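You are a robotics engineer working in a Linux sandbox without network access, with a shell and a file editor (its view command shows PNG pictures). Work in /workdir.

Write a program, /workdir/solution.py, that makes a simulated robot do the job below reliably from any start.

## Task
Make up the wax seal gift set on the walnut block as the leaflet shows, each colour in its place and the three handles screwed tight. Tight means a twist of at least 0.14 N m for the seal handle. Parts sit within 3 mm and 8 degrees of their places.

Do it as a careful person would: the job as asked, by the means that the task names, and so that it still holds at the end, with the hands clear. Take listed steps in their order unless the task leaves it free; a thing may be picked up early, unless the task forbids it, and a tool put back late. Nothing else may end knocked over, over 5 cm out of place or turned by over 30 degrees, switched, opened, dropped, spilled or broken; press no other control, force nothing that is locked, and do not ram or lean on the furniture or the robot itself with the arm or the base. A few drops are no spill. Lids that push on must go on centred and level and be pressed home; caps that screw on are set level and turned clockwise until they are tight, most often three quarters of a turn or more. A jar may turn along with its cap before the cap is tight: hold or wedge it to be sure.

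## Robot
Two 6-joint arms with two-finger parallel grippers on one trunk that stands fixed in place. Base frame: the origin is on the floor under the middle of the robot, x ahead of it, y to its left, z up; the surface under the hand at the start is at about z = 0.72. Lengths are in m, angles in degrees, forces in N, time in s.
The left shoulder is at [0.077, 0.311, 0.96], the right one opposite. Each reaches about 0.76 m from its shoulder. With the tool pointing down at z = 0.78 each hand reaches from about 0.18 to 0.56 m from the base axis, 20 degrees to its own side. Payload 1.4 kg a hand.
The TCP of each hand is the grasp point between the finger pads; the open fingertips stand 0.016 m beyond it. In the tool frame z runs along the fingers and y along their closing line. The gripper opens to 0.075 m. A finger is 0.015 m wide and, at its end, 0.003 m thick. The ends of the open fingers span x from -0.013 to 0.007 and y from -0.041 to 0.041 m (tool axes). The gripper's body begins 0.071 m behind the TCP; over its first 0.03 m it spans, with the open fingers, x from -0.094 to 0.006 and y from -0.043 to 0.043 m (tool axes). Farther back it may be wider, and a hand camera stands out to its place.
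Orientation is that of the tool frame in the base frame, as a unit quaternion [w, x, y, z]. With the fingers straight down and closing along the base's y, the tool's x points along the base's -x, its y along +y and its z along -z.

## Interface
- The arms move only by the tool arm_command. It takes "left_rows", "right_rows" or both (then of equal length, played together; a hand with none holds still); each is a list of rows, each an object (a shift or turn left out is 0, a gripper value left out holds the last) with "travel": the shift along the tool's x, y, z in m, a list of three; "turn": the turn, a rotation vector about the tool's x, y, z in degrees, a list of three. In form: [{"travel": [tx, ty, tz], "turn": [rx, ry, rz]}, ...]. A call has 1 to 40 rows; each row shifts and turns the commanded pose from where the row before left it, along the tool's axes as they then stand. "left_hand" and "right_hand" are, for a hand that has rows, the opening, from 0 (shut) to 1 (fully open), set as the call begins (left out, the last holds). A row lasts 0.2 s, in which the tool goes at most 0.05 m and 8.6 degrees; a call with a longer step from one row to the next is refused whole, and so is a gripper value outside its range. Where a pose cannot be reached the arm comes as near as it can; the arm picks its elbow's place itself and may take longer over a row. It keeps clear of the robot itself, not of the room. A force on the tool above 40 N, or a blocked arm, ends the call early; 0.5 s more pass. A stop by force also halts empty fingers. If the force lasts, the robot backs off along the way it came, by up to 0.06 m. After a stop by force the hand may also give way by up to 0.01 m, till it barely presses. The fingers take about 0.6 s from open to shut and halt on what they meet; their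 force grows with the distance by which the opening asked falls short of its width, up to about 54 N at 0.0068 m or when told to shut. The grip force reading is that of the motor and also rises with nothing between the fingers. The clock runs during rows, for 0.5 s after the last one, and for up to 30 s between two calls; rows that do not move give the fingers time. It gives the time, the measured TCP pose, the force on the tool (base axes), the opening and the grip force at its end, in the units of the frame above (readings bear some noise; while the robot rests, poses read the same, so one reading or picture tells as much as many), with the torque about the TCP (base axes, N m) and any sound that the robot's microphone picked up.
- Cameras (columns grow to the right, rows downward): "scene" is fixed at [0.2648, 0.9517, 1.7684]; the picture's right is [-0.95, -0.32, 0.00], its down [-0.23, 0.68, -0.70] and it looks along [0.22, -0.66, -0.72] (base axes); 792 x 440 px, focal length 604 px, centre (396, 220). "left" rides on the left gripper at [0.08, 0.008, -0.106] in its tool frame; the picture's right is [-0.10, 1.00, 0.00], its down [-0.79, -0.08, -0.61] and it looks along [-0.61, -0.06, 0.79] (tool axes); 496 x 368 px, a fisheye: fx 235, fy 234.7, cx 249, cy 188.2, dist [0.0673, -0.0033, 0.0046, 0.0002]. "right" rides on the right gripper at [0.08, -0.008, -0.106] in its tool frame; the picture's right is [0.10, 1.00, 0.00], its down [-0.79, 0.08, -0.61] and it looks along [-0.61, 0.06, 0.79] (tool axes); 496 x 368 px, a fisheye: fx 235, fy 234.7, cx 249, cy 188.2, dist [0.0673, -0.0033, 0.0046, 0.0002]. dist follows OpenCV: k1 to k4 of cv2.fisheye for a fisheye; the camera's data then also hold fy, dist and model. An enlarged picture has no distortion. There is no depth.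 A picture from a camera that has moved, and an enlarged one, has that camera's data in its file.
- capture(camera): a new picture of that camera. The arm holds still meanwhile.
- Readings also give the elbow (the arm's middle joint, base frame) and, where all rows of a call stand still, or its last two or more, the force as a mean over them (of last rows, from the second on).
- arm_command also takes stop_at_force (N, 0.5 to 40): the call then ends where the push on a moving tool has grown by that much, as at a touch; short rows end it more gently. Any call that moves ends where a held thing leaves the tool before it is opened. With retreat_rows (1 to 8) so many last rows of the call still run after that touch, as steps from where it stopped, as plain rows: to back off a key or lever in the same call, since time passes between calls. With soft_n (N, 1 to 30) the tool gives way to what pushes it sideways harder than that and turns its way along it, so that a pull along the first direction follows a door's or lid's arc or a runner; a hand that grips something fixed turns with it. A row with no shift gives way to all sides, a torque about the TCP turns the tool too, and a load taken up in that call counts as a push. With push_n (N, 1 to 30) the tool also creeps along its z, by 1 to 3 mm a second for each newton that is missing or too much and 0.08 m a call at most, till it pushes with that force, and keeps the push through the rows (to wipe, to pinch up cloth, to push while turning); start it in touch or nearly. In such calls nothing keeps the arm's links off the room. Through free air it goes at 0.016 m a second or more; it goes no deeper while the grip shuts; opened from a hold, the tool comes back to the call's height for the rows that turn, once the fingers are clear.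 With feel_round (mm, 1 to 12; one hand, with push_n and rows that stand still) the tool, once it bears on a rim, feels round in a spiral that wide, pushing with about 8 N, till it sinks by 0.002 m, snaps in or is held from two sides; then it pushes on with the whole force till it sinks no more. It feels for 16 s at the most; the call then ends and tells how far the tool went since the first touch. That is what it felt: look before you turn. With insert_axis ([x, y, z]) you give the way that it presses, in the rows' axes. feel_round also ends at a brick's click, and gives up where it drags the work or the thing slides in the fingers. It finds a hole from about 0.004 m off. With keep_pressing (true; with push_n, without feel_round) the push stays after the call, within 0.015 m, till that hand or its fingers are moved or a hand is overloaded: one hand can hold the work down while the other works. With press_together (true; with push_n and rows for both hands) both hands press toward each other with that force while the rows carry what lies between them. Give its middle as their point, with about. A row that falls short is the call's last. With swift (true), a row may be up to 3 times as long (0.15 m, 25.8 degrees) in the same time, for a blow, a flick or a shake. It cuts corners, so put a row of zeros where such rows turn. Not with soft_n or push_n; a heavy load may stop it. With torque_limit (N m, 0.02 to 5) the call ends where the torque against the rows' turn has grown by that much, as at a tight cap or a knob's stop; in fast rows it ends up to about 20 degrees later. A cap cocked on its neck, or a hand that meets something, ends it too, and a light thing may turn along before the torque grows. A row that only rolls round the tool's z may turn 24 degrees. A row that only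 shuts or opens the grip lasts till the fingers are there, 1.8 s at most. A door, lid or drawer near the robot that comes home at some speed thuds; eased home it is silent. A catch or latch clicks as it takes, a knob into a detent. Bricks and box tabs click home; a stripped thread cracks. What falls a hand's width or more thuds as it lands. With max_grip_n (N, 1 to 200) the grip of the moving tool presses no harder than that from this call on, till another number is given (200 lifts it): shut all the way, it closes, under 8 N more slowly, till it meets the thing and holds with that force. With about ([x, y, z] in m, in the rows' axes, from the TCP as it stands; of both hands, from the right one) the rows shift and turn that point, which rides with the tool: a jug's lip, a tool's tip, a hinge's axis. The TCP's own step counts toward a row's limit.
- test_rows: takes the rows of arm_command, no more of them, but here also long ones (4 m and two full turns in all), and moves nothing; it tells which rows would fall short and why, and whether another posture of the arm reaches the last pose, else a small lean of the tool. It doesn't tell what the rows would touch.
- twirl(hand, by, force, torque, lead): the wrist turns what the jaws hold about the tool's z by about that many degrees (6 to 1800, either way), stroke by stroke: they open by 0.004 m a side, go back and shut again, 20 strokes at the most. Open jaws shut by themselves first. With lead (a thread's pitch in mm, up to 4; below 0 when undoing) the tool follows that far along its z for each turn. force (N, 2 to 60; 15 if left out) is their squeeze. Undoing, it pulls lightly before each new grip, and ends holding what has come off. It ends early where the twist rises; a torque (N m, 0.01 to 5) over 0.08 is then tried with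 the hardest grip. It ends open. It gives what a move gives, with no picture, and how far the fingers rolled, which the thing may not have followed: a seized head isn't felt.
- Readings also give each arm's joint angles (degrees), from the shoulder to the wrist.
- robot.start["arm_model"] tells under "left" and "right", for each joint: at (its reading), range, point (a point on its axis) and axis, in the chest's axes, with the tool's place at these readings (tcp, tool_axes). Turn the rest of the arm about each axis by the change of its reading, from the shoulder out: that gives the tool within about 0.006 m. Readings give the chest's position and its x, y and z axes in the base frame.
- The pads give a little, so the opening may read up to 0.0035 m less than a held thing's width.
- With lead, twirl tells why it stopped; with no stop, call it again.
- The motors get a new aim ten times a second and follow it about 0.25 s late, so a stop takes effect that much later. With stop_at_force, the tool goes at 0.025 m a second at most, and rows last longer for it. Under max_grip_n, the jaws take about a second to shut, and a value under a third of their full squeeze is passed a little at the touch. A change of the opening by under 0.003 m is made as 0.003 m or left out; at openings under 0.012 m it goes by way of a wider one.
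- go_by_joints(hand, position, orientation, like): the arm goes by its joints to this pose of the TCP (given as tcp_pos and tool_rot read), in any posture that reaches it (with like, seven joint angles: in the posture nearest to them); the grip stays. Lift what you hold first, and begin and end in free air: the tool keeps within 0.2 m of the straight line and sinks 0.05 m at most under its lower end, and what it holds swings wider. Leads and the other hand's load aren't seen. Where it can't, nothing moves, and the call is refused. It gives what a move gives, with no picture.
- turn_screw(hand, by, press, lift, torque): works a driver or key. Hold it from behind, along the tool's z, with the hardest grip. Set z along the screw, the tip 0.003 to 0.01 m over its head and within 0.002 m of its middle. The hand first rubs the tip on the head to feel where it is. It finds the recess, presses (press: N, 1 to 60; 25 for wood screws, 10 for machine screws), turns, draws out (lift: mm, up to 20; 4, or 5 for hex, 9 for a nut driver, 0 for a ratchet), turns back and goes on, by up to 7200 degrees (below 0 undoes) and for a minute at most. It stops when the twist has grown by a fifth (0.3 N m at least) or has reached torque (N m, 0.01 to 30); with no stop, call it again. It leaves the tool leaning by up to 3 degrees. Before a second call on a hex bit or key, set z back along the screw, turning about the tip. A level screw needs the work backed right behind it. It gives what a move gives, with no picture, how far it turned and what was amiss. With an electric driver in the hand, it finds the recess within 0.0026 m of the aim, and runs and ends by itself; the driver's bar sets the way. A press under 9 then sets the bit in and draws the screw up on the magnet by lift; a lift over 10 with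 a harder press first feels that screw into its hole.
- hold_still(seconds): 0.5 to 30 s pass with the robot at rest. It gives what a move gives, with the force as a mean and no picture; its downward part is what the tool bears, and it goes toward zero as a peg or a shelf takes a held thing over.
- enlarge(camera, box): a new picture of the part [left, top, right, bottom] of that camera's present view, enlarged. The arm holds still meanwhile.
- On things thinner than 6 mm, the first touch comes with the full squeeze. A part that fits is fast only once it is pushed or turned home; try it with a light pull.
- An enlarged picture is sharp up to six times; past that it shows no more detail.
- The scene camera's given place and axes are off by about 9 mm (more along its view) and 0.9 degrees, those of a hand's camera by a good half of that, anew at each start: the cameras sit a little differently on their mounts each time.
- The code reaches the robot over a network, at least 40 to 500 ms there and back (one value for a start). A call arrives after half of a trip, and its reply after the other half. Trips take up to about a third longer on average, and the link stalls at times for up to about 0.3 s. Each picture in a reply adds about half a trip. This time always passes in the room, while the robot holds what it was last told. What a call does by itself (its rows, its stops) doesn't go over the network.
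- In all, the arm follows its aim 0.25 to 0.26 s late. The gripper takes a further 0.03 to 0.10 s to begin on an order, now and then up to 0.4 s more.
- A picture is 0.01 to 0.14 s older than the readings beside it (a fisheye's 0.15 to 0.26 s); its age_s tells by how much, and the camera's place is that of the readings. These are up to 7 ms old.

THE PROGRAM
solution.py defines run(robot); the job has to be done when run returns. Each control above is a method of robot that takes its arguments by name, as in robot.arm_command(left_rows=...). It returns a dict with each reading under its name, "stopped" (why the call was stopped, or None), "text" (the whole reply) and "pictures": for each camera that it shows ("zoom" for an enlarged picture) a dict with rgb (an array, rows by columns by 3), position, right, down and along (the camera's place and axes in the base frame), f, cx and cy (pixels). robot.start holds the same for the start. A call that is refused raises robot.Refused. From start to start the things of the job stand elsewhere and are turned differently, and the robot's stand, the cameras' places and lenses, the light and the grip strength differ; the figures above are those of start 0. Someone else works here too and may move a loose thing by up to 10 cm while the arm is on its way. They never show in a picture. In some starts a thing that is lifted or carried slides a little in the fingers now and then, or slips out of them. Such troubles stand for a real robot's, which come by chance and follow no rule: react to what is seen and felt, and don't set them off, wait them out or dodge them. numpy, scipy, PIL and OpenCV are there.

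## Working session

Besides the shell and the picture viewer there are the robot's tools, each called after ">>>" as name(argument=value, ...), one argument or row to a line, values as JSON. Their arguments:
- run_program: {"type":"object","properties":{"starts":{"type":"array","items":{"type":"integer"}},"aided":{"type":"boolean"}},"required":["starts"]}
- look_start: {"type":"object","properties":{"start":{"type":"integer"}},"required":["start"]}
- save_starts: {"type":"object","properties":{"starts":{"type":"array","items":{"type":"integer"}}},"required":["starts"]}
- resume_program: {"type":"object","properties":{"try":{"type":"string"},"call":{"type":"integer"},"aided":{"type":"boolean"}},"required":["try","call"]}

Start 0 reads:
time_s: 0.0
left_tcp_pos: [0.3423, 0.5071, 0.9524]
left_tool_rot: [0.001, -0.003, 1.0, 0.005]
left_contact_force: [-1.0, -1.0, 0.2]
left_wrist_torque: [0.0, -0.01, -0.02]
left_width: 0.075
left_finger_force: 0.0
left_joint angles: [-32.2, 25.3, 0.0, 79.9, 74.5, 90.4, -32.0]
left_elbow: [0.1719, 0.3708, 1.199]
right_tcp_pos: [0.3847, -0.2114, 0.9516]
right_tool_rot: [0.0, -0.002, 1.0, 0.003]
right_contact_force: [-0.1, 0.2, 0.0]
right_wrist_torque: [0.01, 0.0, -0.01]
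right_width: 0.075
right_finger_force: 0.0
right_joint angles: [13.4, 23.9, 0.0, 82.0, 74.0, 89.7, 13.2]
right_elbow: [0.183, -0.2709, 1.2011]
chest position: [-0.0, 0.0001, 0.96]
chest axes: [[1.0, 0.0, 0.0], [0.0, 1.0, 0.0], [0.0, 0.0, 1.0]]
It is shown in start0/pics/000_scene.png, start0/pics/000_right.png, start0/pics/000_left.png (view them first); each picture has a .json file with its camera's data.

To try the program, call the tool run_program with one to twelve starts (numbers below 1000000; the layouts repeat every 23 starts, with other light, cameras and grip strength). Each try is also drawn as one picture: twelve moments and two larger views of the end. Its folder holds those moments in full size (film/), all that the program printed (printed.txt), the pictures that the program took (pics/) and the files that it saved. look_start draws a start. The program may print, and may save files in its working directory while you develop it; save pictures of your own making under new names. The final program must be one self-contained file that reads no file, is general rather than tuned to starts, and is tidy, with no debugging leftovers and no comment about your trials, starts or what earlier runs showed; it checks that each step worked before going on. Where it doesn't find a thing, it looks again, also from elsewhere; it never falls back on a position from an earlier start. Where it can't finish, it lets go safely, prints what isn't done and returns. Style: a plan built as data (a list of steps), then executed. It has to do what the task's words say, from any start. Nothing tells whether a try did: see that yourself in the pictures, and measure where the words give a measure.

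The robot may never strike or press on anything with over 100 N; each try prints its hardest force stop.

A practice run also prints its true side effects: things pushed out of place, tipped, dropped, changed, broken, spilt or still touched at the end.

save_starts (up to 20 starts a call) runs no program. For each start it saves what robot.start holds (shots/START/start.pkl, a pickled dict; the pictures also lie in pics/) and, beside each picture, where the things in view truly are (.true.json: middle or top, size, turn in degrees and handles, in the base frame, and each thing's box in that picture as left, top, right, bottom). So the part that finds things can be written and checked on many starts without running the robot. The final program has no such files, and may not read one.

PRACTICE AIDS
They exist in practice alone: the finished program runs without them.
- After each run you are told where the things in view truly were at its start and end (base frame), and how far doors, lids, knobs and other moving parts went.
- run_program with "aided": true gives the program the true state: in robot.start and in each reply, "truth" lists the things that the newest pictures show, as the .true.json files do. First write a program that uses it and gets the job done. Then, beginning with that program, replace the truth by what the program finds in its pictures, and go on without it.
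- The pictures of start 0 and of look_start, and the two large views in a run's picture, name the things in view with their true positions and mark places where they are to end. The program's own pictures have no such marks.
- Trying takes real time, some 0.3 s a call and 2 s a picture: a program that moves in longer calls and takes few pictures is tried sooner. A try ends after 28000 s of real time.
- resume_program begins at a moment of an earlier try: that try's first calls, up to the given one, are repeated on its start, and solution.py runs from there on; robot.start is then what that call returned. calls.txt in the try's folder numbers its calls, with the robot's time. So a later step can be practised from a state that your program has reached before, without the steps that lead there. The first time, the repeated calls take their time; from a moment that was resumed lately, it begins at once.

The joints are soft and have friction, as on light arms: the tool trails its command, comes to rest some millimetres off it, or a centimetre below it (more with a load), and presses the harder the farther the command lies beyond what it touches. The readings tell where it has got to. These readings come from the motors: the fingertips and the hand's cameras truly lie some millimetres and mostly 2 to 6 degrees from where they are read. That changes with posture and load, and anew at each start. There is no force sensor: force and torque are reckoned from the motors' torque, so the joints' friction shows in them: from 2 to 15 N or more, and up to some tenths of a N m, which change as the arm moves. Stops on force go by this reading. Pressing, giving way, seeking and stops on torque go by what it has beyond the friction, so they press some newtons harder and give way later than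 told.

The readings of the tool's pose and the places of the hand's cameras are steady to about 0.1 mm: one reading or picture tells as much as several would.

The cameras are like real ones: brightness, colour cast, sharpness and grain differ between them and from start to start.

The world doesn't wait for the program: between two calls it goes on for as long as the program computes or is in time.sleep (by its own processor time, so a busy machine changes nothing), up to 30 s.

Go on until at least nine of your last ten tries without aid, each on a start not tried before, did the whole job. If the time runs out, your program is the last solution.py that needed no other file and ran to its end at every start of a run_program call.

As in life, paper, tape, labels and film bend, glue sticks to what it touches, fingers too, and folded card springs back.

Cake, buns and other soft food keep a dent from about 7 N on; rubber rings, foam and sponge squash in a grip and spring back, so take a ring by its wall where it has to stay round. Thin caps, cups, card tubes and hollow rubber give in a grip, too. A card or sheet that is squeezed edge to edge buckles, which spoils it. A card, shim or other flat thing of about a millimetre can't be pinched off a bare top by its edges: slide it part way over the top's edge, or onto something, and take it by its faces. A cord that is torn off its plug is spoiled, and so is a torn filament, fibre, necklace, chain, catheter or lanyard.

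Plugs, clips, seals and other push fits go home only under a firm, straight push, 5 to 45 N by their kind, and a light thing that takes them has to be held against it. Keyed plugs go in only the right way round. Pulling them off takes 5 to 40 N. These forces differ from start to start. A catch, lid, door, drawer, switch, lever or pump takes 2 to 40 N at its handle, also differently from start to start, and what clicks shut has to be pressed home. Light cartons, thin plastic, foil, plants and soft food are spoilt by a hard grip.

```bash
cd /workdir; ls -laR . | head -50; for f in start0/pics/*.json; do echo $f; cat $f; echo; done; nproc; free -g; python3 -c "import cv2, scipy, numpy, sys; print(cv2.__version__, scipy.__version__, numpy.__version__, sys.version)"
```

```text
.:
total 16
drwxr-xr-x  4 agent agent 4096 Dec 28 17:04 .
drwxr-xr-x 22 root  root  4096 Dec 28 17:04 ..
drwxr-xr-x  2 agent agent 4096 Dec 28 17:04 pics
drwxr-xr-x  3 agent agent 4096 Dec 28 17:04 start0

./pics:
total 8
drwxr-xr-x 2 agent agent 4096 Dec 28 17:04 .
drwxr-xr-x 4 agent agent 4096 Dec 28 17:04 ..

./start0:
total 12
drwxr-xr-x 3 agent agent 4096 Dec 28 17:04 .
drwxr-xr-x 4 agent agent 4096 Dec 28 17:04 ..
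drwxr-xr-x 2 agent agent 4096 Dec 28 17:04 pics

./start0/pics:
total 1092
drwxr-xr-x 2 agent agent   4096 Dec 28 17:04 .
drwxr-xr-x 3 agent agent   4096 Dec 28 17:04 ..
-rw-r--r-- 1 agent agent    272 Jan  1  1970 000_left.json
-rw-r--r-- 1 agent agent 262389 Jan  1  1970 000_left.png
-rw-r--r-- 1 agent agent    274 Jan  1  1970 000_right.json
-rw-r--r-- 1 agent agent 283061 Jan  1  1970 000_right.png
-rw-r--r-- 1 agent agent    197 Jan  1  1970 000_scene.json
-rw-r--r-- 1 agent agent 543525 Jan  1  1970 000_scene.png
start0/pics/000_left.json
{"position": [0.2622, 0.5126, 1.0583], "right": [0.0914, 0.9957, 0.0103], "down": [0.7862, -0.0786, 0.613], "along": [0.6113, -0.0479, -0.79], "f": 235.0, "cx": 249.0, "cy": 188.2, "fy": 234.7, "dist": [0.0673, -0.0033, 0.0046, 0.0002], "model": "fisheye", "age_s": 0.163}
start0/pics/000_right.json
{"position": [0.3053, -0.2202, 1.0579], "right": [-0.1034, 0.9946, 0.0058], "down": [0.7863, 0.0782, 0.6129], "along": [0.6092, 0.068, -0.7901], "f": 235.0, "cx": 249.0, "cy": 188.2, "fy": 234.7, "dist": [0.0673, -0.0033, 0.0046, 0.0002], "model": "fisheye", "age_s": 0.211}
start0/pics/000_scene.json
{"position": [0.2648, 0.9517, 1.7684], "right": [-0.9476, -0.3193, 0.0], "down": [-0.2288, 0.679, -0.6976], "along": [0.2227, -0.661, -0.7165], "f": 604.4, "cx": 396.0, "cy": 220.0, "age_s": 0.022}
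2
               total        used        free      shared  buff/cache   available
Mem:               3           0           3           0           0           3
Swap:              0           0           0
4.12.0 1.16.1 2.3.5 3.13.15 (main, Aug  5 2026, 12:25:43) [GCC 15.3.0]
```

View /workdir/start0/pics/000_scene.png

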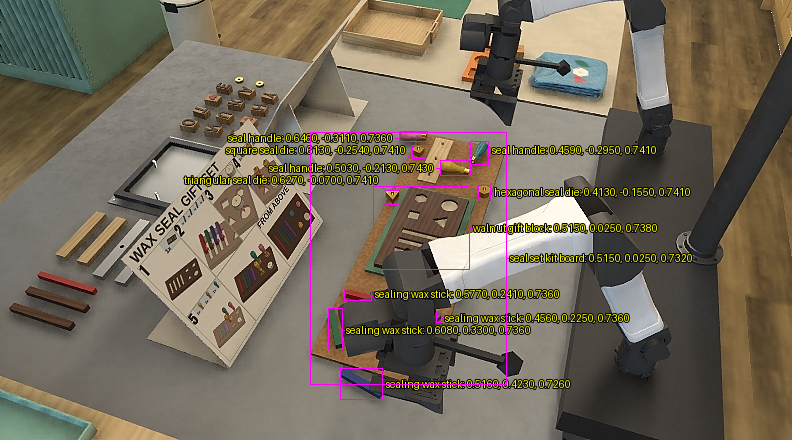

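View /workdir/start0/pics/000_right.png

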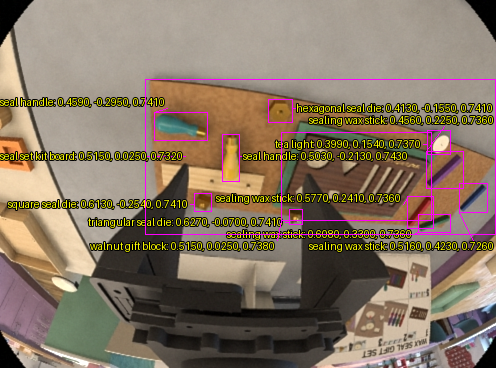

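View /workdir/start0/pics/000_left.png

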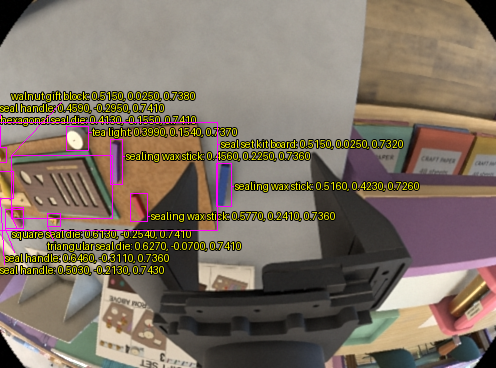

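>>> save_starts(
  starts=[0,1,2,3,4,5,6,7,8,9,10,11],
)

```text
shots/0: start.pkl, pics/000_scene.true.json, pics/000_right.true.json, pics/000_left.true.json
shots/1: start.pkl, pics/000_scene.true.json, pics/000_right.true.json, pics/000_left.true.json
shots/2: start.pkl, pics/000_scene.true.json, pics/000_right.true.json, pics/000_left.true.json
shots/3: start.pkl, pics/000_scene.true.json, pics/000_right.true.json, pics/000_left.true.json
shots/4: start.pkl, pics/000_scene.true.json, pics/000_right.true.json, pics/000_left.true.json
shots/5: start.pkl, pics/000_scene.true.json, pics/000_right.true.json, pics/000_left.true.json
shots/6: start.pkl, pics/000_scene.true.json, pics/000_right.true.json, pics/000_left.true.json
shots/7: start.pkl, pics/000_scene.true.json, pics/000_right.true.json, pics/000_left.true.json
shots/8: start.pkl, pics/000_scene.true.json, pics/000_right.true.json, pics/000_left.true.json
shots/9: start.pkl, pics/000_scene.true.json, pics/000_right.true.json, pics/000_left.true.json
shots/10: start.pkl, pics/000_scene.true.json, pics/000_right.true.json, pics/000_left.true.json
shots/11: start.pkl, pics/000_scene.true.json, pics/000_right.true.json, pics/000_left.true.json
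```

>>> look_start(
  start=1,
)

```text
time_s: 0.0
left_tcp_pos: [0.3623, 0.1565, 0.9518]
left_tool_rot: [0.0, 0.002, 1.0, -0.002]
left_contact_force: [0.6, -0.3, 0.3]
left_wrist_torque: [-0.02, 0.01, 0.0]
left_width: 0.0749
left_finger_force: 0.0
left_joint angles: [22.4, 22.8, 0.0, 83.6, 73.5, 89.7, 22.2]
left_elbow: [0.173, 0.253, 1.2031]
right_tcp_pos: [0.3128, -0.5389, 0.9508]
right_tool_rot: [0.0, 0.003, 1.0, -0.006]
right_contact_force: [-0.7, 0.1, 0.4]
right_wrist_torque: [0.02, 0.01, -0.01]
right_width: 0.0749
right_finger_force: 0.1
right_joint angles: [-38.6, 24.0, 0.0, 82.1, 73.5, 90.5, -38.3]
right_elbow: [0.16, -0.379, 1.2011]
chest position: [-0.0, 0.0001, 0.9601]
chest axes: [[1.0, 0.0, 0.0], [0.0, 1.0, 0.0], [0.0, 0.0, 1.0]]
pictures: runs/002_start1/pics/000_scene.png, runs/002_start1/pics/000_right.png, runs/002_start1/pics/000_left.png
```

```bash
cd /workdir; ls shots/0 shots/0/pics; cat shots/0/pics/000_scene.true.json; echo; cat shots/0/pics/000_right.true.json; python3 -c "
import pickle,pprint
s=pickle.load(open('shots/0/start.pkl','rb'))
for k,v in s.items():
    if k=='pictures':
        for c,p in v.items(): print(c,{a:(b.shape if hasattr(b,'shape') and b.ndim==3 else b) for a,b in p.items()})
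    else: print(k); pprint.pprint(v)
"
```

```text
shots/0:
pics
start.pkl

shots/0/pics:
000_left.json
000_left.png
000_left.true.json
000_right.json
000_right.png
000_right.true.json
000_scene.json
000_scene.png
000_scene.true.json
{"time_s": 0.0, "things": [{"name": "square seal die", "centre": [0.613, -0.254, 0.741], "size": [0.024, 0.024, 0.025], "yaw": 72.0, "tilt": 0, "foot_top_z": [0.729, 0.754], "box": [412, 145, 425, 158]}, {"name": "hexagonal seal die", "centre": [0.413, -0.155, 0.741], "size": [0.031, 0.027, 0.025], "yaw": 159.0, "tilt": 0, "foot_top_z": [0.729, 0.754], "box": [478, 185, 490, 199]}, {"name": "triangular seal die", "centre": [0.627, -0.07, 0.741], "size": [0.035, 0.03, 0.025], "yaw": -99.0, "tilt": 0, "foot_top_z": [0.729, 0.754], "box": [385, 190, 399, 204]}, {"name": "sealing wax stick", "centre": [0.577, 0.241, 0.736], "size": [0.013, 0.09, 0.015], "yaw": 92.0, "tilt": 0, "foot_top_z": [0.729, 0.744], "box": [344, 289, 371, 300]}, {"name": "sealing wax stick", "centre": [0.608, 0.33, 0.736], "size": [0.013, 0.09, 0.015], "yaw": 32.0, "tilt": 0, "foot_top_z": [0.729, 0.744], "box": [328, 308, 342, 349]}, {"name": "sealing wax stick", "centre": [0.516, 0.423, 0.726], "size": [0.013, 0.09, 0.015], "yaw": -143.0, "tilt": 90, "foot_top_z": [0.72, 0.733], "box": [340, 368, 382, 399]}, {"name": "sealing wax stick", "centre": [0.456, 0.225, 0.736], "size": [0.013, 0.09, 0.015], "yaw": -112.0, "tilt": 0, "foot_top_z": [0.729, 0.744], "box": [436, 311, 441, 322]}, {"name": "tea light", "centre": [0.399, 0.154, 0.737], "size": [0.038, 0.038, 0.016], "yaw": -70.0, "tilt": 0, "foot_top_z": [0.729, 0.745]}, {"name": "seal handle", "centre": [0.459, -0.295, 0.741], "size": [0.027, 0.027, 0.075], "yaw": -10.0, "tilt": 83, "foot_top_z": [0.719, 0.763], "box":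 [470, 141, 488, 164]}, {"name": "seal handle", "centre": [0.646, -0.311, 0.736], "size": [0.027, 0.027, 0.075], "yaw": 4.0, "tilt": 97, "foot_top_z": [0.718, 0.754], "box": [399, 131, 427, 141]}, {"name": "seal handle", "centre": [0.503, -0.213, 0.743], "size": [0.027, 0.027, 0.075], "yaw": -177.0, "tilt": 81, "foot_top_z": [0.724, 0.762], "box": [440, 160, 470, 175]}, {"name": "walnut gift block", "centre": [0.515, 0.025, 0.738], "size": [0.26, 0.15, 0.019], "yaw": -90.0, "tilt": 0, "foot_top_z": [0.729, 0.748], "box": [373, 186, 469, 269]}, {"name": "seal set kit board", "centre": [0.515, 0.025, 0.732], "size": [0.74, 0.24, 0.024], "yaw": -90.0, "tilt": 0, "foot_top_z": [0.72, 0.744], "box": [310, 132, 506, 384]}]}
{"time_s": 0.0, "things": [{"name": "square seal die", "centre": [0.613, -0.254, 0.741], "size": [0.024, 0.024, 0.025], "yaw": 72.0, "tilt": 0, "foot_top_z": [0.729, 0.754], "box": [194, 193, 211, 211]}, {"name": "hexagonal seal die", "centre": [0.413, -0.155, 0.741], "size": [0.031, 0.027, 0.025], "yaw": 159.0, "tilt": 0, "foot_top_z": [0.729, 0.754], "box": [268, 99, 292, 122]}, {"name": "triangular seal die", "centre": [0.627, -0.07, 0.741], "size": [0.035, 0.03, 0.025], "yaw": -99.0, "tilt": 0, "foot_top_z": [0.729, 0.754], "box": [289, 209, 302, 224]}, {"name": "sealing wax stick", "centre": [0.577, 0.241, 0.736], "size": [0.013, 0.09, 0.015], "yaw": 92.0, "tilt": 0, "foot_top_z": [0.729, 0.744], "box": [407, 196, 433, 228]}, {"name": "sealing wax stick", "centre": [0.608, 0.33, 0.736], "size": [0.013, 0.09, 0.015], "yaw": 32.0, "tilt": 0, "foot_top_z": [0.729, 0.744], "box": [418, 214, 450, 232]}, {"name": "sealing wax stick", "centre": [0.516, 0.423, 0.726], "size": [0.013, 0.09, 0.015], "yaw": -143.0, "tilt": 90, "foot_top_z": [0.72, 0.733], "box":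 [459, 183, 487, 212]}, {"name": "sealing wax stick", "centre": [0.456, 0.225, 0.736], "size": [0.013, 0.09, 0.015], "yaw": -112.0, "tilt": 0, "foot_top_z": [0.729, 0.744], "box": [426, 151, 463, 188]}, {"name": "tea light", "centre": [0.399, 0.154, 0.737], "size": [0.038, 0.038, 0.016], "yaw": -70.0, "tilt": 0, "foot_top_z": [0.729, 0.745], "box": [427, 130, 450, 154]}, {"name": "seal handle", "centre": [0.459, -0.295, 0.741], "size": [0.027, 0.027, 0.075], "yaw": -10.0, "tilt": 83, "foot_top_z": [0.719, 0.763], "box": [154, 112, 207, 140]}, {"name": "seal handle", "centre": [0.646, -0.311, 0.736], "size": [0.027, 0.027, 0.075], "yaw": 4.0, "tilt": 97, "foot_top_z": [0.718, 0.754]}, {"name": "seal handle", "centre": [0.503, -0.213, 0.743], "size": [0.027, 0.027, 0.075], "yaw": -177.0, "tilt": 81, "foot_top_z": [0.724, 0.762], "box": [222, 134, 239, 181]}, {"name": "walnut gift block", "centre": [0.515, 0.025, 0.738], "size": [0.26, 0.15, 0.019], "yaw": -90.0, "tilt": 0, "foot_top_z": [0.729, 0.748], "box": [281, 132, 431, 220]}, {"name": "seal set kit board", "centre": [0.515, 0.025, 0.732], "size": [0.74, 0.24, 0.024], "yaw": -90.0, "tilt": 0, "foot_top_z": [0.72, 0.744], "box": [145, 79, 495, 234]}]}stopped
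None
text
('time_s: 0.0\n'
 'left_tcp_pos: [0.3423, 0.5071, 0.9524]\n'
 'left_tool_rot: [0.001, -0.003, 1.0, 0.005]\n'
 'left_contact_force: [-1.0, -1.0, 0.2]\n'
 'left_wrist_torque: [0.0, -0.01, -0.02]\n'
 'left_width: 0.075\n'
 'left_finger_force: 0.0\n'
 'left_joint angles: [-32.2, 25.3, 0.0, 79.9, 74.5, 90.4, -32.0]\n'
 'left_elbow: [0.1719, 0.3708, 1.199]\n'
 'right_tcp_pos: [0.3847, -0.2114, 0.9516]\n'
 'right_tool_rot: [0.0, -0.002, 1.0, 0.003]\n'
 'right_contact_force: [-0.1, 0.2, 0.0]\n'
 'right_wrist_torque: [0.01, 0.0, -0.01]\n'
 'right_width: 0.075\n'
 'right_finger_force: 0.0\n'
 'right_joint angles: [13.4, 23.9, 0.0, 82.0, 74.0, 89.7, 13.2]\n'
 'right_elbow: [0.183, -0.2709, 1.2011]\n'
 'chest position: [-0.0, 0.0001, 0.96]\n'
 'chest axes: [[1.0, 0.0, 0.0], [0.0, 1.0, 0.0], [0.0, 0.0, 1.0]]')
time_s
0.0
left_tcp_pos
[0.3423, 0.5071, 0.9524]
left_tool_rot
[0.001, -0.003, 1.0, 0.005]
left_contact_force
[-1.0, -1.0, 0.2]
left_wrist_torque
[0.0, -0.01, -0.02]
left_width
0.075
left_finger_force
0.0
left_joint angles
[-32.2, 25.3, 0.0, 79.9, 74.5, 90.4, -32.0]
left_elbow
[0.1719, 0.3708, 1.199]
right_tcp_pos
[0.3847, -0.2114, 0.9516]
right_tool_rot
[0.0, -0.002, 1.0, 0.003]
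right_contact_force
[-0.1, 0.2, 0.0]
right_wrist_torque
[0.01, 0.0, -0.01]
right_width
0.075
right_finger_force
0.0
right_joint angles
[13.4, 23.9, 0.0, 82.0, 74.0, 89.7, 13.2]
right_elbow
[0.183, -0.2709, 1.2011]
chest position
[-0.0, 0.0001, 0.96]
chest axes
[[1.0, 0.0, 0.0], [0.0, 1.0, 0.0], [0.0, 0.0, 1.0]]
scene {'position': array([0.2648, 0.9517, 1.7684]), 'right': array([-0.9476, -0.3193,  0.    ]), 'down': array([-0.2288,  0.679 , -0.6976]), 'along': array([ 0.2227, -0.661 , -0.7165]), 'f': 604.4, 'cx': 396.0, 'cy': 220.0, 'age_s': 0.022, 'rgb': (440, 792, 3)}
right {'position': array([ 0.3053, -0.2202,  1.0579]), 'right': array([-0.1034,  0.9946,  0.0058]), 'down': array([0.7863, 0.0782, 0.6129]), 'along': array([ 0.6092,  0.068 , -0.7901]), 'f': 235.0, 'cx': 249.0, 'cy': 188.2, 'fy': 234.7, 'dist': array([ 0.0673, -0.0033,  0.0046,  0.0002]), 'model': 'fisheye', 'age_s': 0.211, 'rgb': (368, 496, 3)}
left {'position': array([0.2622, 0.5126, 1.0583]), 'right': array([0.0914, 0.9957, 0.0103]), 'down': array([ 0.7862, -0.0786,  0.613 ]), 'along': array([ 0.6113, -0.0479, -0.79  ]), 'f': 235.0, 'cx': 249.0, 'cy': 188.2, 'fy': 234.7, 'dist': array([ 0.0673, -0.0033,  0.0046,  0.0002]), 'model': 'fisheye', 'age_s': 0.163, 'rgb': (368, 496, 3)}
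arm_model
{'left': {'at': [-32.24, 25.27, 0.0, 79.88, 74.47, 90.38, -31.97],
          'axis': [[0.0, 0.0, -1.0],
                   [-0.5334, 0.8458, 0.0],
                   [0.0, 0.0, 0.0],
                   [-0.5334, 0.8458, 0.0],
                   [-0.5334, 0.8458, 0.0],
                   [0.8458, 0.5334, 0.0067],
                   [-0.0021, -0.0093, 1.0]],
          'point': [[0.06, 0.3, -0.0409],
                    [0.0769, 0.3106, 0.0],
                    [0.0769, 0.3106, 0.0],
                    [0.1722, 0.3708, 0.2387],
                    [0.3855, 0.5053, 0.2326],
                    [0.4194, 0.5266, 0.1589],
                    [0.386, 0.5059, 0.1233]],
          'range': [[-148.0, 173.0],
                    [-88.0, 118.0],
                    [0.0, 0.0],
                    [2.0, 175.0],
                    [-88.0, 88.0],
                    [2.0, 178.0],
                    [-118.0, 118.0]],
          'slides': [False, False, False, False, False, False, False],
          'tcp': [0.3423, 0.5069, -0.0077],
          'tool_axes': [[-1.0, -0.0047, -0.0022],
                        [-0.0047, 0.9999, 0.0092],
                        [0.0021, 0.0093, -1.0]]},
 'right': {'at': [13.43, 23.88, 0.0, 82.05, 73.99, 89.72, 13.17],
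           'axis': [[0.0, 0.0, 1.0],
                    [-0.2322, 0.9727, 0.0],
                    [0.0, 0.0, 0.0],
                    [-0.2322, 0.9727, 0.0],
                    [-0.2322, 0.9727, 0.0],
                    [-0.9727, -0.2322, -0.0014],
                    [0.0002, 0.0051, -1.0]],
           'point': [[0.06, -0.3, -0.0409],
                     [0.0794, -0.2953, 0.0],
                     [0.0794, -0.2953, 0.0],
                     [0.1834, -0.2705, 0.2414],
                     [0.4286, -0.212, 0.2319],
                     [0.4671, -0.2028, 0.1579],
                     [0.4287, -0.2118, 0.1226]],
           'range': [[-148.0, 173.0],
                     [-88.0, 118.0],
                     [0.0, 0.0],
                     [2.0, 175.0],
                     [-88.0, 88.0],
                     [2.0, 178.0],
                     [-118.0, 118.0]],
           'slides': [False, False, False, False, False, False, False],
           'tcp': [0.3847, -0.2114, -0.0084],
           'tool_axes': [[-1.0, -0.0044, -0.0003],
                         [-0.0044, 1.0, 0.0051],
                         [0.0002, 0.0051, -1.0]]}}
```

View /workdir/runs/002_start1/pics/000_scene.png

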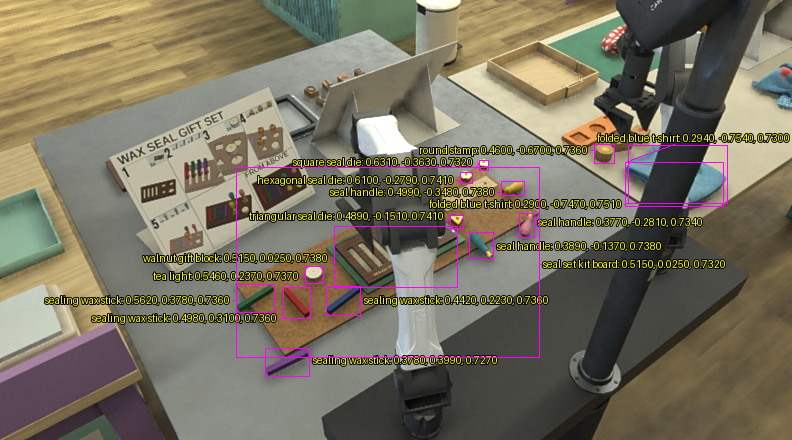

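```bash
cd /workdir; cat > solution.py <<'EOF'
def run(robot):
    r = robot.enlarge(camera="scene", box=[100, 80, 340, 270])
    print(r["text"]); print({k:v for k,v in r["pictures"]["zoom"].items() if k!="rgb"}, r["pictures"]["zoom"]["rgb"].shape)
    r = robot.enlarge(camera="scene", box=[110, 130, 230, 230])
    r = robot.enlarge(camera="scene", box=[170, 90, 290, 190])
    r = robot.enlarge(camera="scene", box=[200, 150, 320, 250])
    r = robot.enlarge(camera="scene", box=[130, 170, 250, 270])
    r = robot.enlarge(camera="left", box=[100, 60, 400, 280])
    print(r["text"]); print({k:v for k,v in r["pictures"]["zoom"].items() if k!="rgb"}, r["pictures"]["zoom"]["rgb"].shape)
EOF
python3 - <<'EOF'
import json,glob
for s in range(12):
    seen={}
    for c in ['scene','right','left']:
        for t in json.load(open(f'/workdir/shots/{s}/pics/000_{c}.true.json'))['things']:
            seen[(t['name'],tuple(t['centre']))]=t
    print('---',s, json.load(open(f'/workdir/shots/{s}/pics/000_scene.json'))['position'])
    for k,t in sorted(seen.items()):
        print('  ',t['name'],t['centre'],t['size'],t['yaw'],t['tilt'],t['foot_top_z'], {a:b for a,b in t.items() if a not in('name','centre','size','yaw','tilt','foot_top_z','box')})
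EOF
```

```text
--- 0 [0.2648, 0.9517, 1.7684]
   hexagonal seal die [0.413, -0.155, 0.741] [0.031, 0.027, 0.025] 159.0 0 [0.729, 0.754] {}
   seal handle [0.459, -0.295, 0.741] [0.027, 0.027, 0.075] -10.0 83 [0.719, 0.763] {}
   seal handle [0.503, -0.213, 0.743] [0.027, 0.027, 0.075] -177.0 81 [0.724, 0.762] {}
   seal handle [0.646, -0.311, 0.736] [0.027, 0.027, 0.075] 4.0 97 [0.718, 0.754] {}
   seal set kit board [0.515, 0.025, 0.732] [0.74, 0.24, 0.024] -90.0 0 [0.72, 0.744] {}
   sealing wax stick [0.456, 0.225, 0.736] [0.013, 0.09, 0.015] -112.0 0 [0.729, 0.744] {}
   sealing wax stick [0.516, 0.423, 0.726] [0.013, 0.09, 0.015] -143.0 90 [0.72, 0.733] {}
   sealing wax stick [0.577, 0.241, 0.736] [0.013, 0.09, 0.015] 92.0 0 [0.729, 0.744] {}
   sealing wax stick [0.608, 0.33, 0.736] [0.013, 0.09, 0.015] 32.0 0 [0.729, 0.744] {}
   square seal die [0.613, -0.254, 0.741] [0.024, 0.024, 0.025] 72.0 0 [0.729, 0.754] {}
   tea light [0.399, 0.154, 0.737] [0.038, 0.038, 0.016] -70.0 0 [0.729, 0.745] {}
   triangular seal die [0.627, -0.07, 0.741] [0.035, 0.03, 0.025] -99.0 0 [0.729, 0.754] {}
   walnut gift block [0.515, 0.025, 0.738] [0.26, 0.15, 0.019] -90.0 0 [0.729, 0.748] {}
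--- 1 [-0.3305, 0.6396, 1.7875]
   folded blue t-shirt [0.29, -0.747, 0.751] [0.189, 0.229, 0.021] -89.0 0 [0.738, 0.763] {}
   folded blue t-shirt [0.294, -0.754, 0.73] [0.189, 0.229, 0.021] -91.0 0 [0.718, 0.742] {}
   hexagonal seal die [0.61, -0.279, 0.741] [0.031, 0.027, 0.025] 50.0 0 [0.729, 0.754] {}
   round stamp [0.46, -0.67, 0.736] [0.048, 0.048, 0.032] -90.0 0 [0.72, 0.752] {}
   seal handle [0.377, -0.281, 0.734] [0.027, 0.027, 0.075] -155.0 94 [0.714, 0.755] {}
   seal handle [0.389, -0.137, 0.738] [0.027, 0.027, 0.075] 148.0 75 [0.714, 0.763] {}
   seal handle [0.499, -0.348, 0.738] [0.027, 0.027, 0.075] -130.0 101 [0.715, 0.761] {}
   seal set kit board [0.515, 0.025, 0.732] [0.74, 0.24, 0.024] -90.0 0 [0.72, 0.744] {}
   sealing wax stick [0.378, 0.399, 0.727] [0.013, 0.09, 0.015] -4.0 0 [0.72, 0.735] {}
   sealing wax stick [0.442, 0.223, 0.736] [0.013, 0.09, 0.015] -170.0 0 [0.729, 0.744] {}
   sealing wax stick [0.498, 0.31, 0.736] [0.013, 0.09, 0.015] -87.0 0 [0.729, 0.744] {}
   sealing wax stick [0.562, 0.378, 0.736] [0.013, 0.09, 0.015] -173.0 0 [0.729, 0.744] {}
   square seal die [0.631, -0.363, 0.732] [0.024, 0.024, 0.025] 136.0 0 [0.72, 0.745] {}
   tea light [0.546, 0.237, 0.737] [0.038, 0.038, 0.016] 45.0 0 [0.729, 0.745] {}
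   triangular seal die [0.489, -0.151, 0.741] [0.035, 0.03, 0.025] 179.0 0 [0.729, 0.754] {}
   walnut gift block [0.515, 0.025, 0.738] [0.26, 0.15, 0.019] -90.0 0 [0.729, 0.748] {}
--- 2 [0.2412, 0.5706, 1.7375]
   folded blue t-shirt [0.29, -0.697, 0.751] [0.189, 0.229, 0.021] -89.0 0 [0.738, 0.763] {}
   folded blue t-shirt [0.294, -0.704, 0.73] [0.189, 0.229, 0.021] -91.0 0 [0.718, 0.742] {}
   hexagonal seal die [0.378, 0.039, 0.732] [0.031, 0.027, 0.025] 120.0 0 [0.72, 0.745] {}
   round stamp [0.46, -0.62, 0.736] [0.048, 0.048, 0.032] -90.0 0 [0.72, 0.752] {}
   seal handle [0.441, -0.217, 0.741] [0.027, 0.027, 0.075] -113.0 83 [0.719, 0.763] {}
   seal handle [0.648, -0.296, 0.738] [0.027, 0.027, 0.075] -75.0 74 [0.71, 0.766] {}
   seal handle [0.662, -0.19, 0.735] [0.027, 0.027, 0.075] 126.0 94 [0.713, 0.757] {}
   sealing wax stick [0.522, 0.311, 0.736] [0.013, 0.09, 0.015] -4.0 0 [0.729, 0.744] {}
   sealing wax stick [0.571, 0.436, 0.736] [0.013, 0.09, 0.015] -179.0 0 [0.729, 0.744] {}
   sealing wax stick [0.595, 0.267, 0.736] [0.013, 0.09, 0.015] 59.0 0 [0.729, 0.744] {}
   sealing wax stick [0.633, 0.368, 0.736] [0.013, 0.09, 0.015] 178.0 0 [0.729, 0.744] {}
   square seal die [0.562, -0.317, 0.732] [0.024, 0.024, 0.025] 47.0 0 [0.72, 0.745] {}
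   tea light [0.453, 0.321, 0.737] [0.038, 0.038, 0.016] 14.0 0 [0.729, 0.745] {}
   triangular seal die [0.404, -0.108, 0.741] [0.035, 0.03, 0.025] -34.0 0 [0.729, 0.754] {}
--- 3 [-0.5883, -1.1285, 1.8208]
   folded blue t-shirt [0.29, -0.647, 0.751] [0.189, 0.229, 0.021] -89.0 0 [0.738, 0.763] {}
   folded blue t-shirt [0.294, -0.654, 0.73] [0.189, 0.229, 0.021] -91.0 0 [0.718, 0.742] {}
   hexagonal seal die [0.601, -0.094, 0.741] [0.031, 0.027, 0.025] 22.0 0 [0.729, 0.754] {}
   round stamp [0.46, -0.57, 0.736] [0.048, 0.048, 0.032] -90.0 0 [0.72, 0.752] {}
   seal handle [0.394, -0.239, 0.739] [0.027, 0.027, 0.075] -143.0 103 [0.715, 0.762] {}
   seal handle [0.48, -0.11, 0.741] [0.027, 0.027, 0.075] -91.0 83 [0.719, 0.763] {}
   seal handle [0.66, 0.041, 0.734] [0.027, 0.027, 0.075] -43.0 94 [0.716, 0.753] {}
   seal set kit board [0.515, 0.125, 0.732] [0.74, 0.24, 0.024] -90.0 0 [0.72, 0.744] {}
   sealing wax stick [0.384, 0.171, 0.726] [0.013, 0.09, 0.015] 4.0 90 [0.72, 0.733] {}
   sealing wax stick [0.43, 0.508, 0.734] [0.013, 0.09, 0.015] -180.0 9 [0.72, 0.749] {}
   sealing wax stick [0.469, 0.367, 0.736] [0.013, 0.09, 0.015] -108.0 0 [0.729, 0.744] {}
   sealing wax stick [0.583, 0.437, 0.736] [0.013, 0.09, 0.015] -166.0 0 [0.729, 0.744] {}
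   square seal die [0.618, -0.188, 0.741] [0.024, 0.024, 0.025] -130.0 0 [0.729, 0.754] {}
   tea light [0.561, 0.337, 0.737] [0.038, 0.038, 0.016] 34.0 0 [0.729, 0.745] {}
   triangular seal die [0.368, -0.106, 0.727] [0.035, 0.03, 0.025] 95.0 90 [0.705, 0.75] {}
   walnut gift block [0.515, 0.125, 0.738] [0.26, 0.15, 0.019] -90.0 0 [0.729, 0.748] {}
--- 4 [-0.0306, -0.9216, 1.6917]Traceback (most recent call last):
  File "<stdin>", line 9, in <module>
KeyError: 'size'
```

>>> run_program(
  starts=[1],
)

```text
start 1: the program ran to its end; ended at 2 s after 6 calls; force stops 0; side effects: none; picture: runs/003_start1/film.png
truly, at the start (base frame, m): square seal die middle [0.631, -0.363, 0.732], turned 136.0 degrees; hexagonal seal die middle [0.61, -0.279, 0.741], turned 50.0 degrees; triangular seal die middle [0.489, -0.151, 0.741], turned 179.0 degrees; sealing wax stick middle [0.498, 0.31, 0.736], turned -87.0 degrees; sealing wax stick middle [0.562, 0.378, 0.736], turned -173.0 degrees; sealing wax stick middle [0.442, 0.223, 0.736], turned -170.0 degrees; sealing wax stick middle [0.378, 0.399, 0.727], turned -4.0 degrees; tea light middle [0.546, 0.237, 0.737], turned 45.0 degrees; seal handle middle [0.389, -0.137, 0.738], turned 148.0 degrees; seal handle middle [0.377, -0.281, 0.734], turned -155.0 degrees; seal handle middle [0.499, -0.348, 0.738], turned -130.0 degrees; folded blue t-shirt middle [0.29, -0.747, 0.751], turned -89.0 degrees; round stamp middle [0.46, -0.67, 0.736], turned -90.0 degrees; walnut gift block middle [0.515, 0.025, 0.738], turned -90.0 degrees; seal set kit board middle [0.515, 0.025, 0.732], turned -90.0 degrees; folded blue t-shirt middle [0.294, -0.754, 0.73], turned -91.0 degrees
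truly, at the end (base frame, m): square seal die middle [0.631, -0.363, 0.732], turned 136.0 degrees; hexagonal seal die middle [0.61, -0.279, 0.741], turned 50.0 degrees; triangular seal die middle [0.489, -0.151, 0.741], turned 179.0 degrees; sealing wax stick middle [0.498, 0.31, 0.736], turned -87.0 degrees; sealing wax stick middle [0.562, 0.378, 0.736], turned -173.0 degrees; sealing wax stick middle [0.442, 0.223, 0.736], turned -170.0 degrees; sealing wax stick middle [0.378, 0.399, 0.727], turned -4.0 degrees; tea light middle [0.546, 0.237, 0.737], turned 45.0 degrees; seal handle middle [0.389, -0.137, 0.738], turned 148.0 degrees; seal handle middle [0.377, -0.281, 0.734], turned -155.0 degrees; seal handle middle [0.499, -0.348, 0.738], turned -130.0 degrees; folded blue t-shirt middle [0.29, -0.747, 0.751], turned -89.0 degrees; round stamp middle [0.46, -0.67, 0.736], turned -90.0 degrees; walnut gift block middle [0.515, 0.025, 0.738], turned -90.0 degrees; seal set kit board middle [0.515, 0.025, 0.732], turned -90.0 degrees; folded blue t-shirt middle [0.294, -0.754, 0.73], turned -91.0 degrees
2.32 times; it has an f, cx and cy of its own
{'position': array([-0.3305,  0.6396,  1.7875]), 'right': array([-0.6021, -0.7984,  0.    ]), 'down': array([-0.5442,  0.4104, -0.7318]), 'along': array([ 0.5843, -0.4406, -0.6816]), 'f': 1399.8, 'cx': 803.6, 'cy': 324.2, 'age_s': 0.045} (440, 792, 3)
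1.34 times; it has an f, cx and cy of its own
{'position': array([0.2825, 0.1644, 1.0576]), 'right': array([ 0.1007,  0.9949, -0.0053]), 'down': array([ 0.7865, -0.0763,  0.6129]), 'along': array([ 0.6093, -0.0658, -0.7901]), 'f': 313.9, 'cx': 245.7, 'cy': 281.6, 'age_s': 0.16} (496, 496, 3)
```

```bash
cd /workdir; ls -R runs/003_start1; cat runs/003_start1/calls.txt; cat runs/003_start1/printed.txt | head -30
```

```text
runs/003_start1:
calls.txt
film
film.png
pics
printed.txt
solution.py

runs/003_start1/film:
00_0s.png
01_0s.png
02_0s.png
03_0s.png
04_0s.png
05_0s.png
06_2s.png
07_2s.png
08_2s.png
09_2s.png
10_2s.png
11_2s.png

runs/003_start1/pics:
000_left.json
000_left.png
000_right.json
000_right.png
000_scene.json
000_scene.png
001_zoom.json
001_zoom.png
002_zoom.json
002_zoom.png
003_zoom.json
003_zoom.png
004_zoom.json
004_zoom.png
005_zoom.json
005_zoom.png
006_zoom.json
006_zoom.png
1 0.1 s enlarge
2 0.4 s enlarge
3 0.7 s enlarge
4 0.9 s enlarge
5 1.1 s enlarge
6 1.4 s enlarge
2.32 times; it has an f, cx and cy of its own
{'position': array([-0.3305,  0.6396,  1.7875]), 'right': array([-0.6021, -0.7984,  0.    ]), 'down': array([-0.5442,  0.4104, -0.7318]), 'along': array([ 0.5843, -0.4406, -0.6816]), 'f': 1399.8, 'cx': 803.6, 'cy': 324.2, 'age_s': 0.045} (440, 792, 3)
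1.34 times; it has an f, cx and cy of its own
{'position': array([0.2825, 0.1644, 1.0576]), 'right': array([ 0.1007,  0.9949, -0.0053]), 'down': array([ 0.7865, -0.0763,  0.6129]), 'along': array([ 0.6093, -0.0658, -0.7901]), 'f': 313.9, 'cx': 245.7, 'cy': 281.6, 'age_s': 0.16} (496, 496, 3)
```

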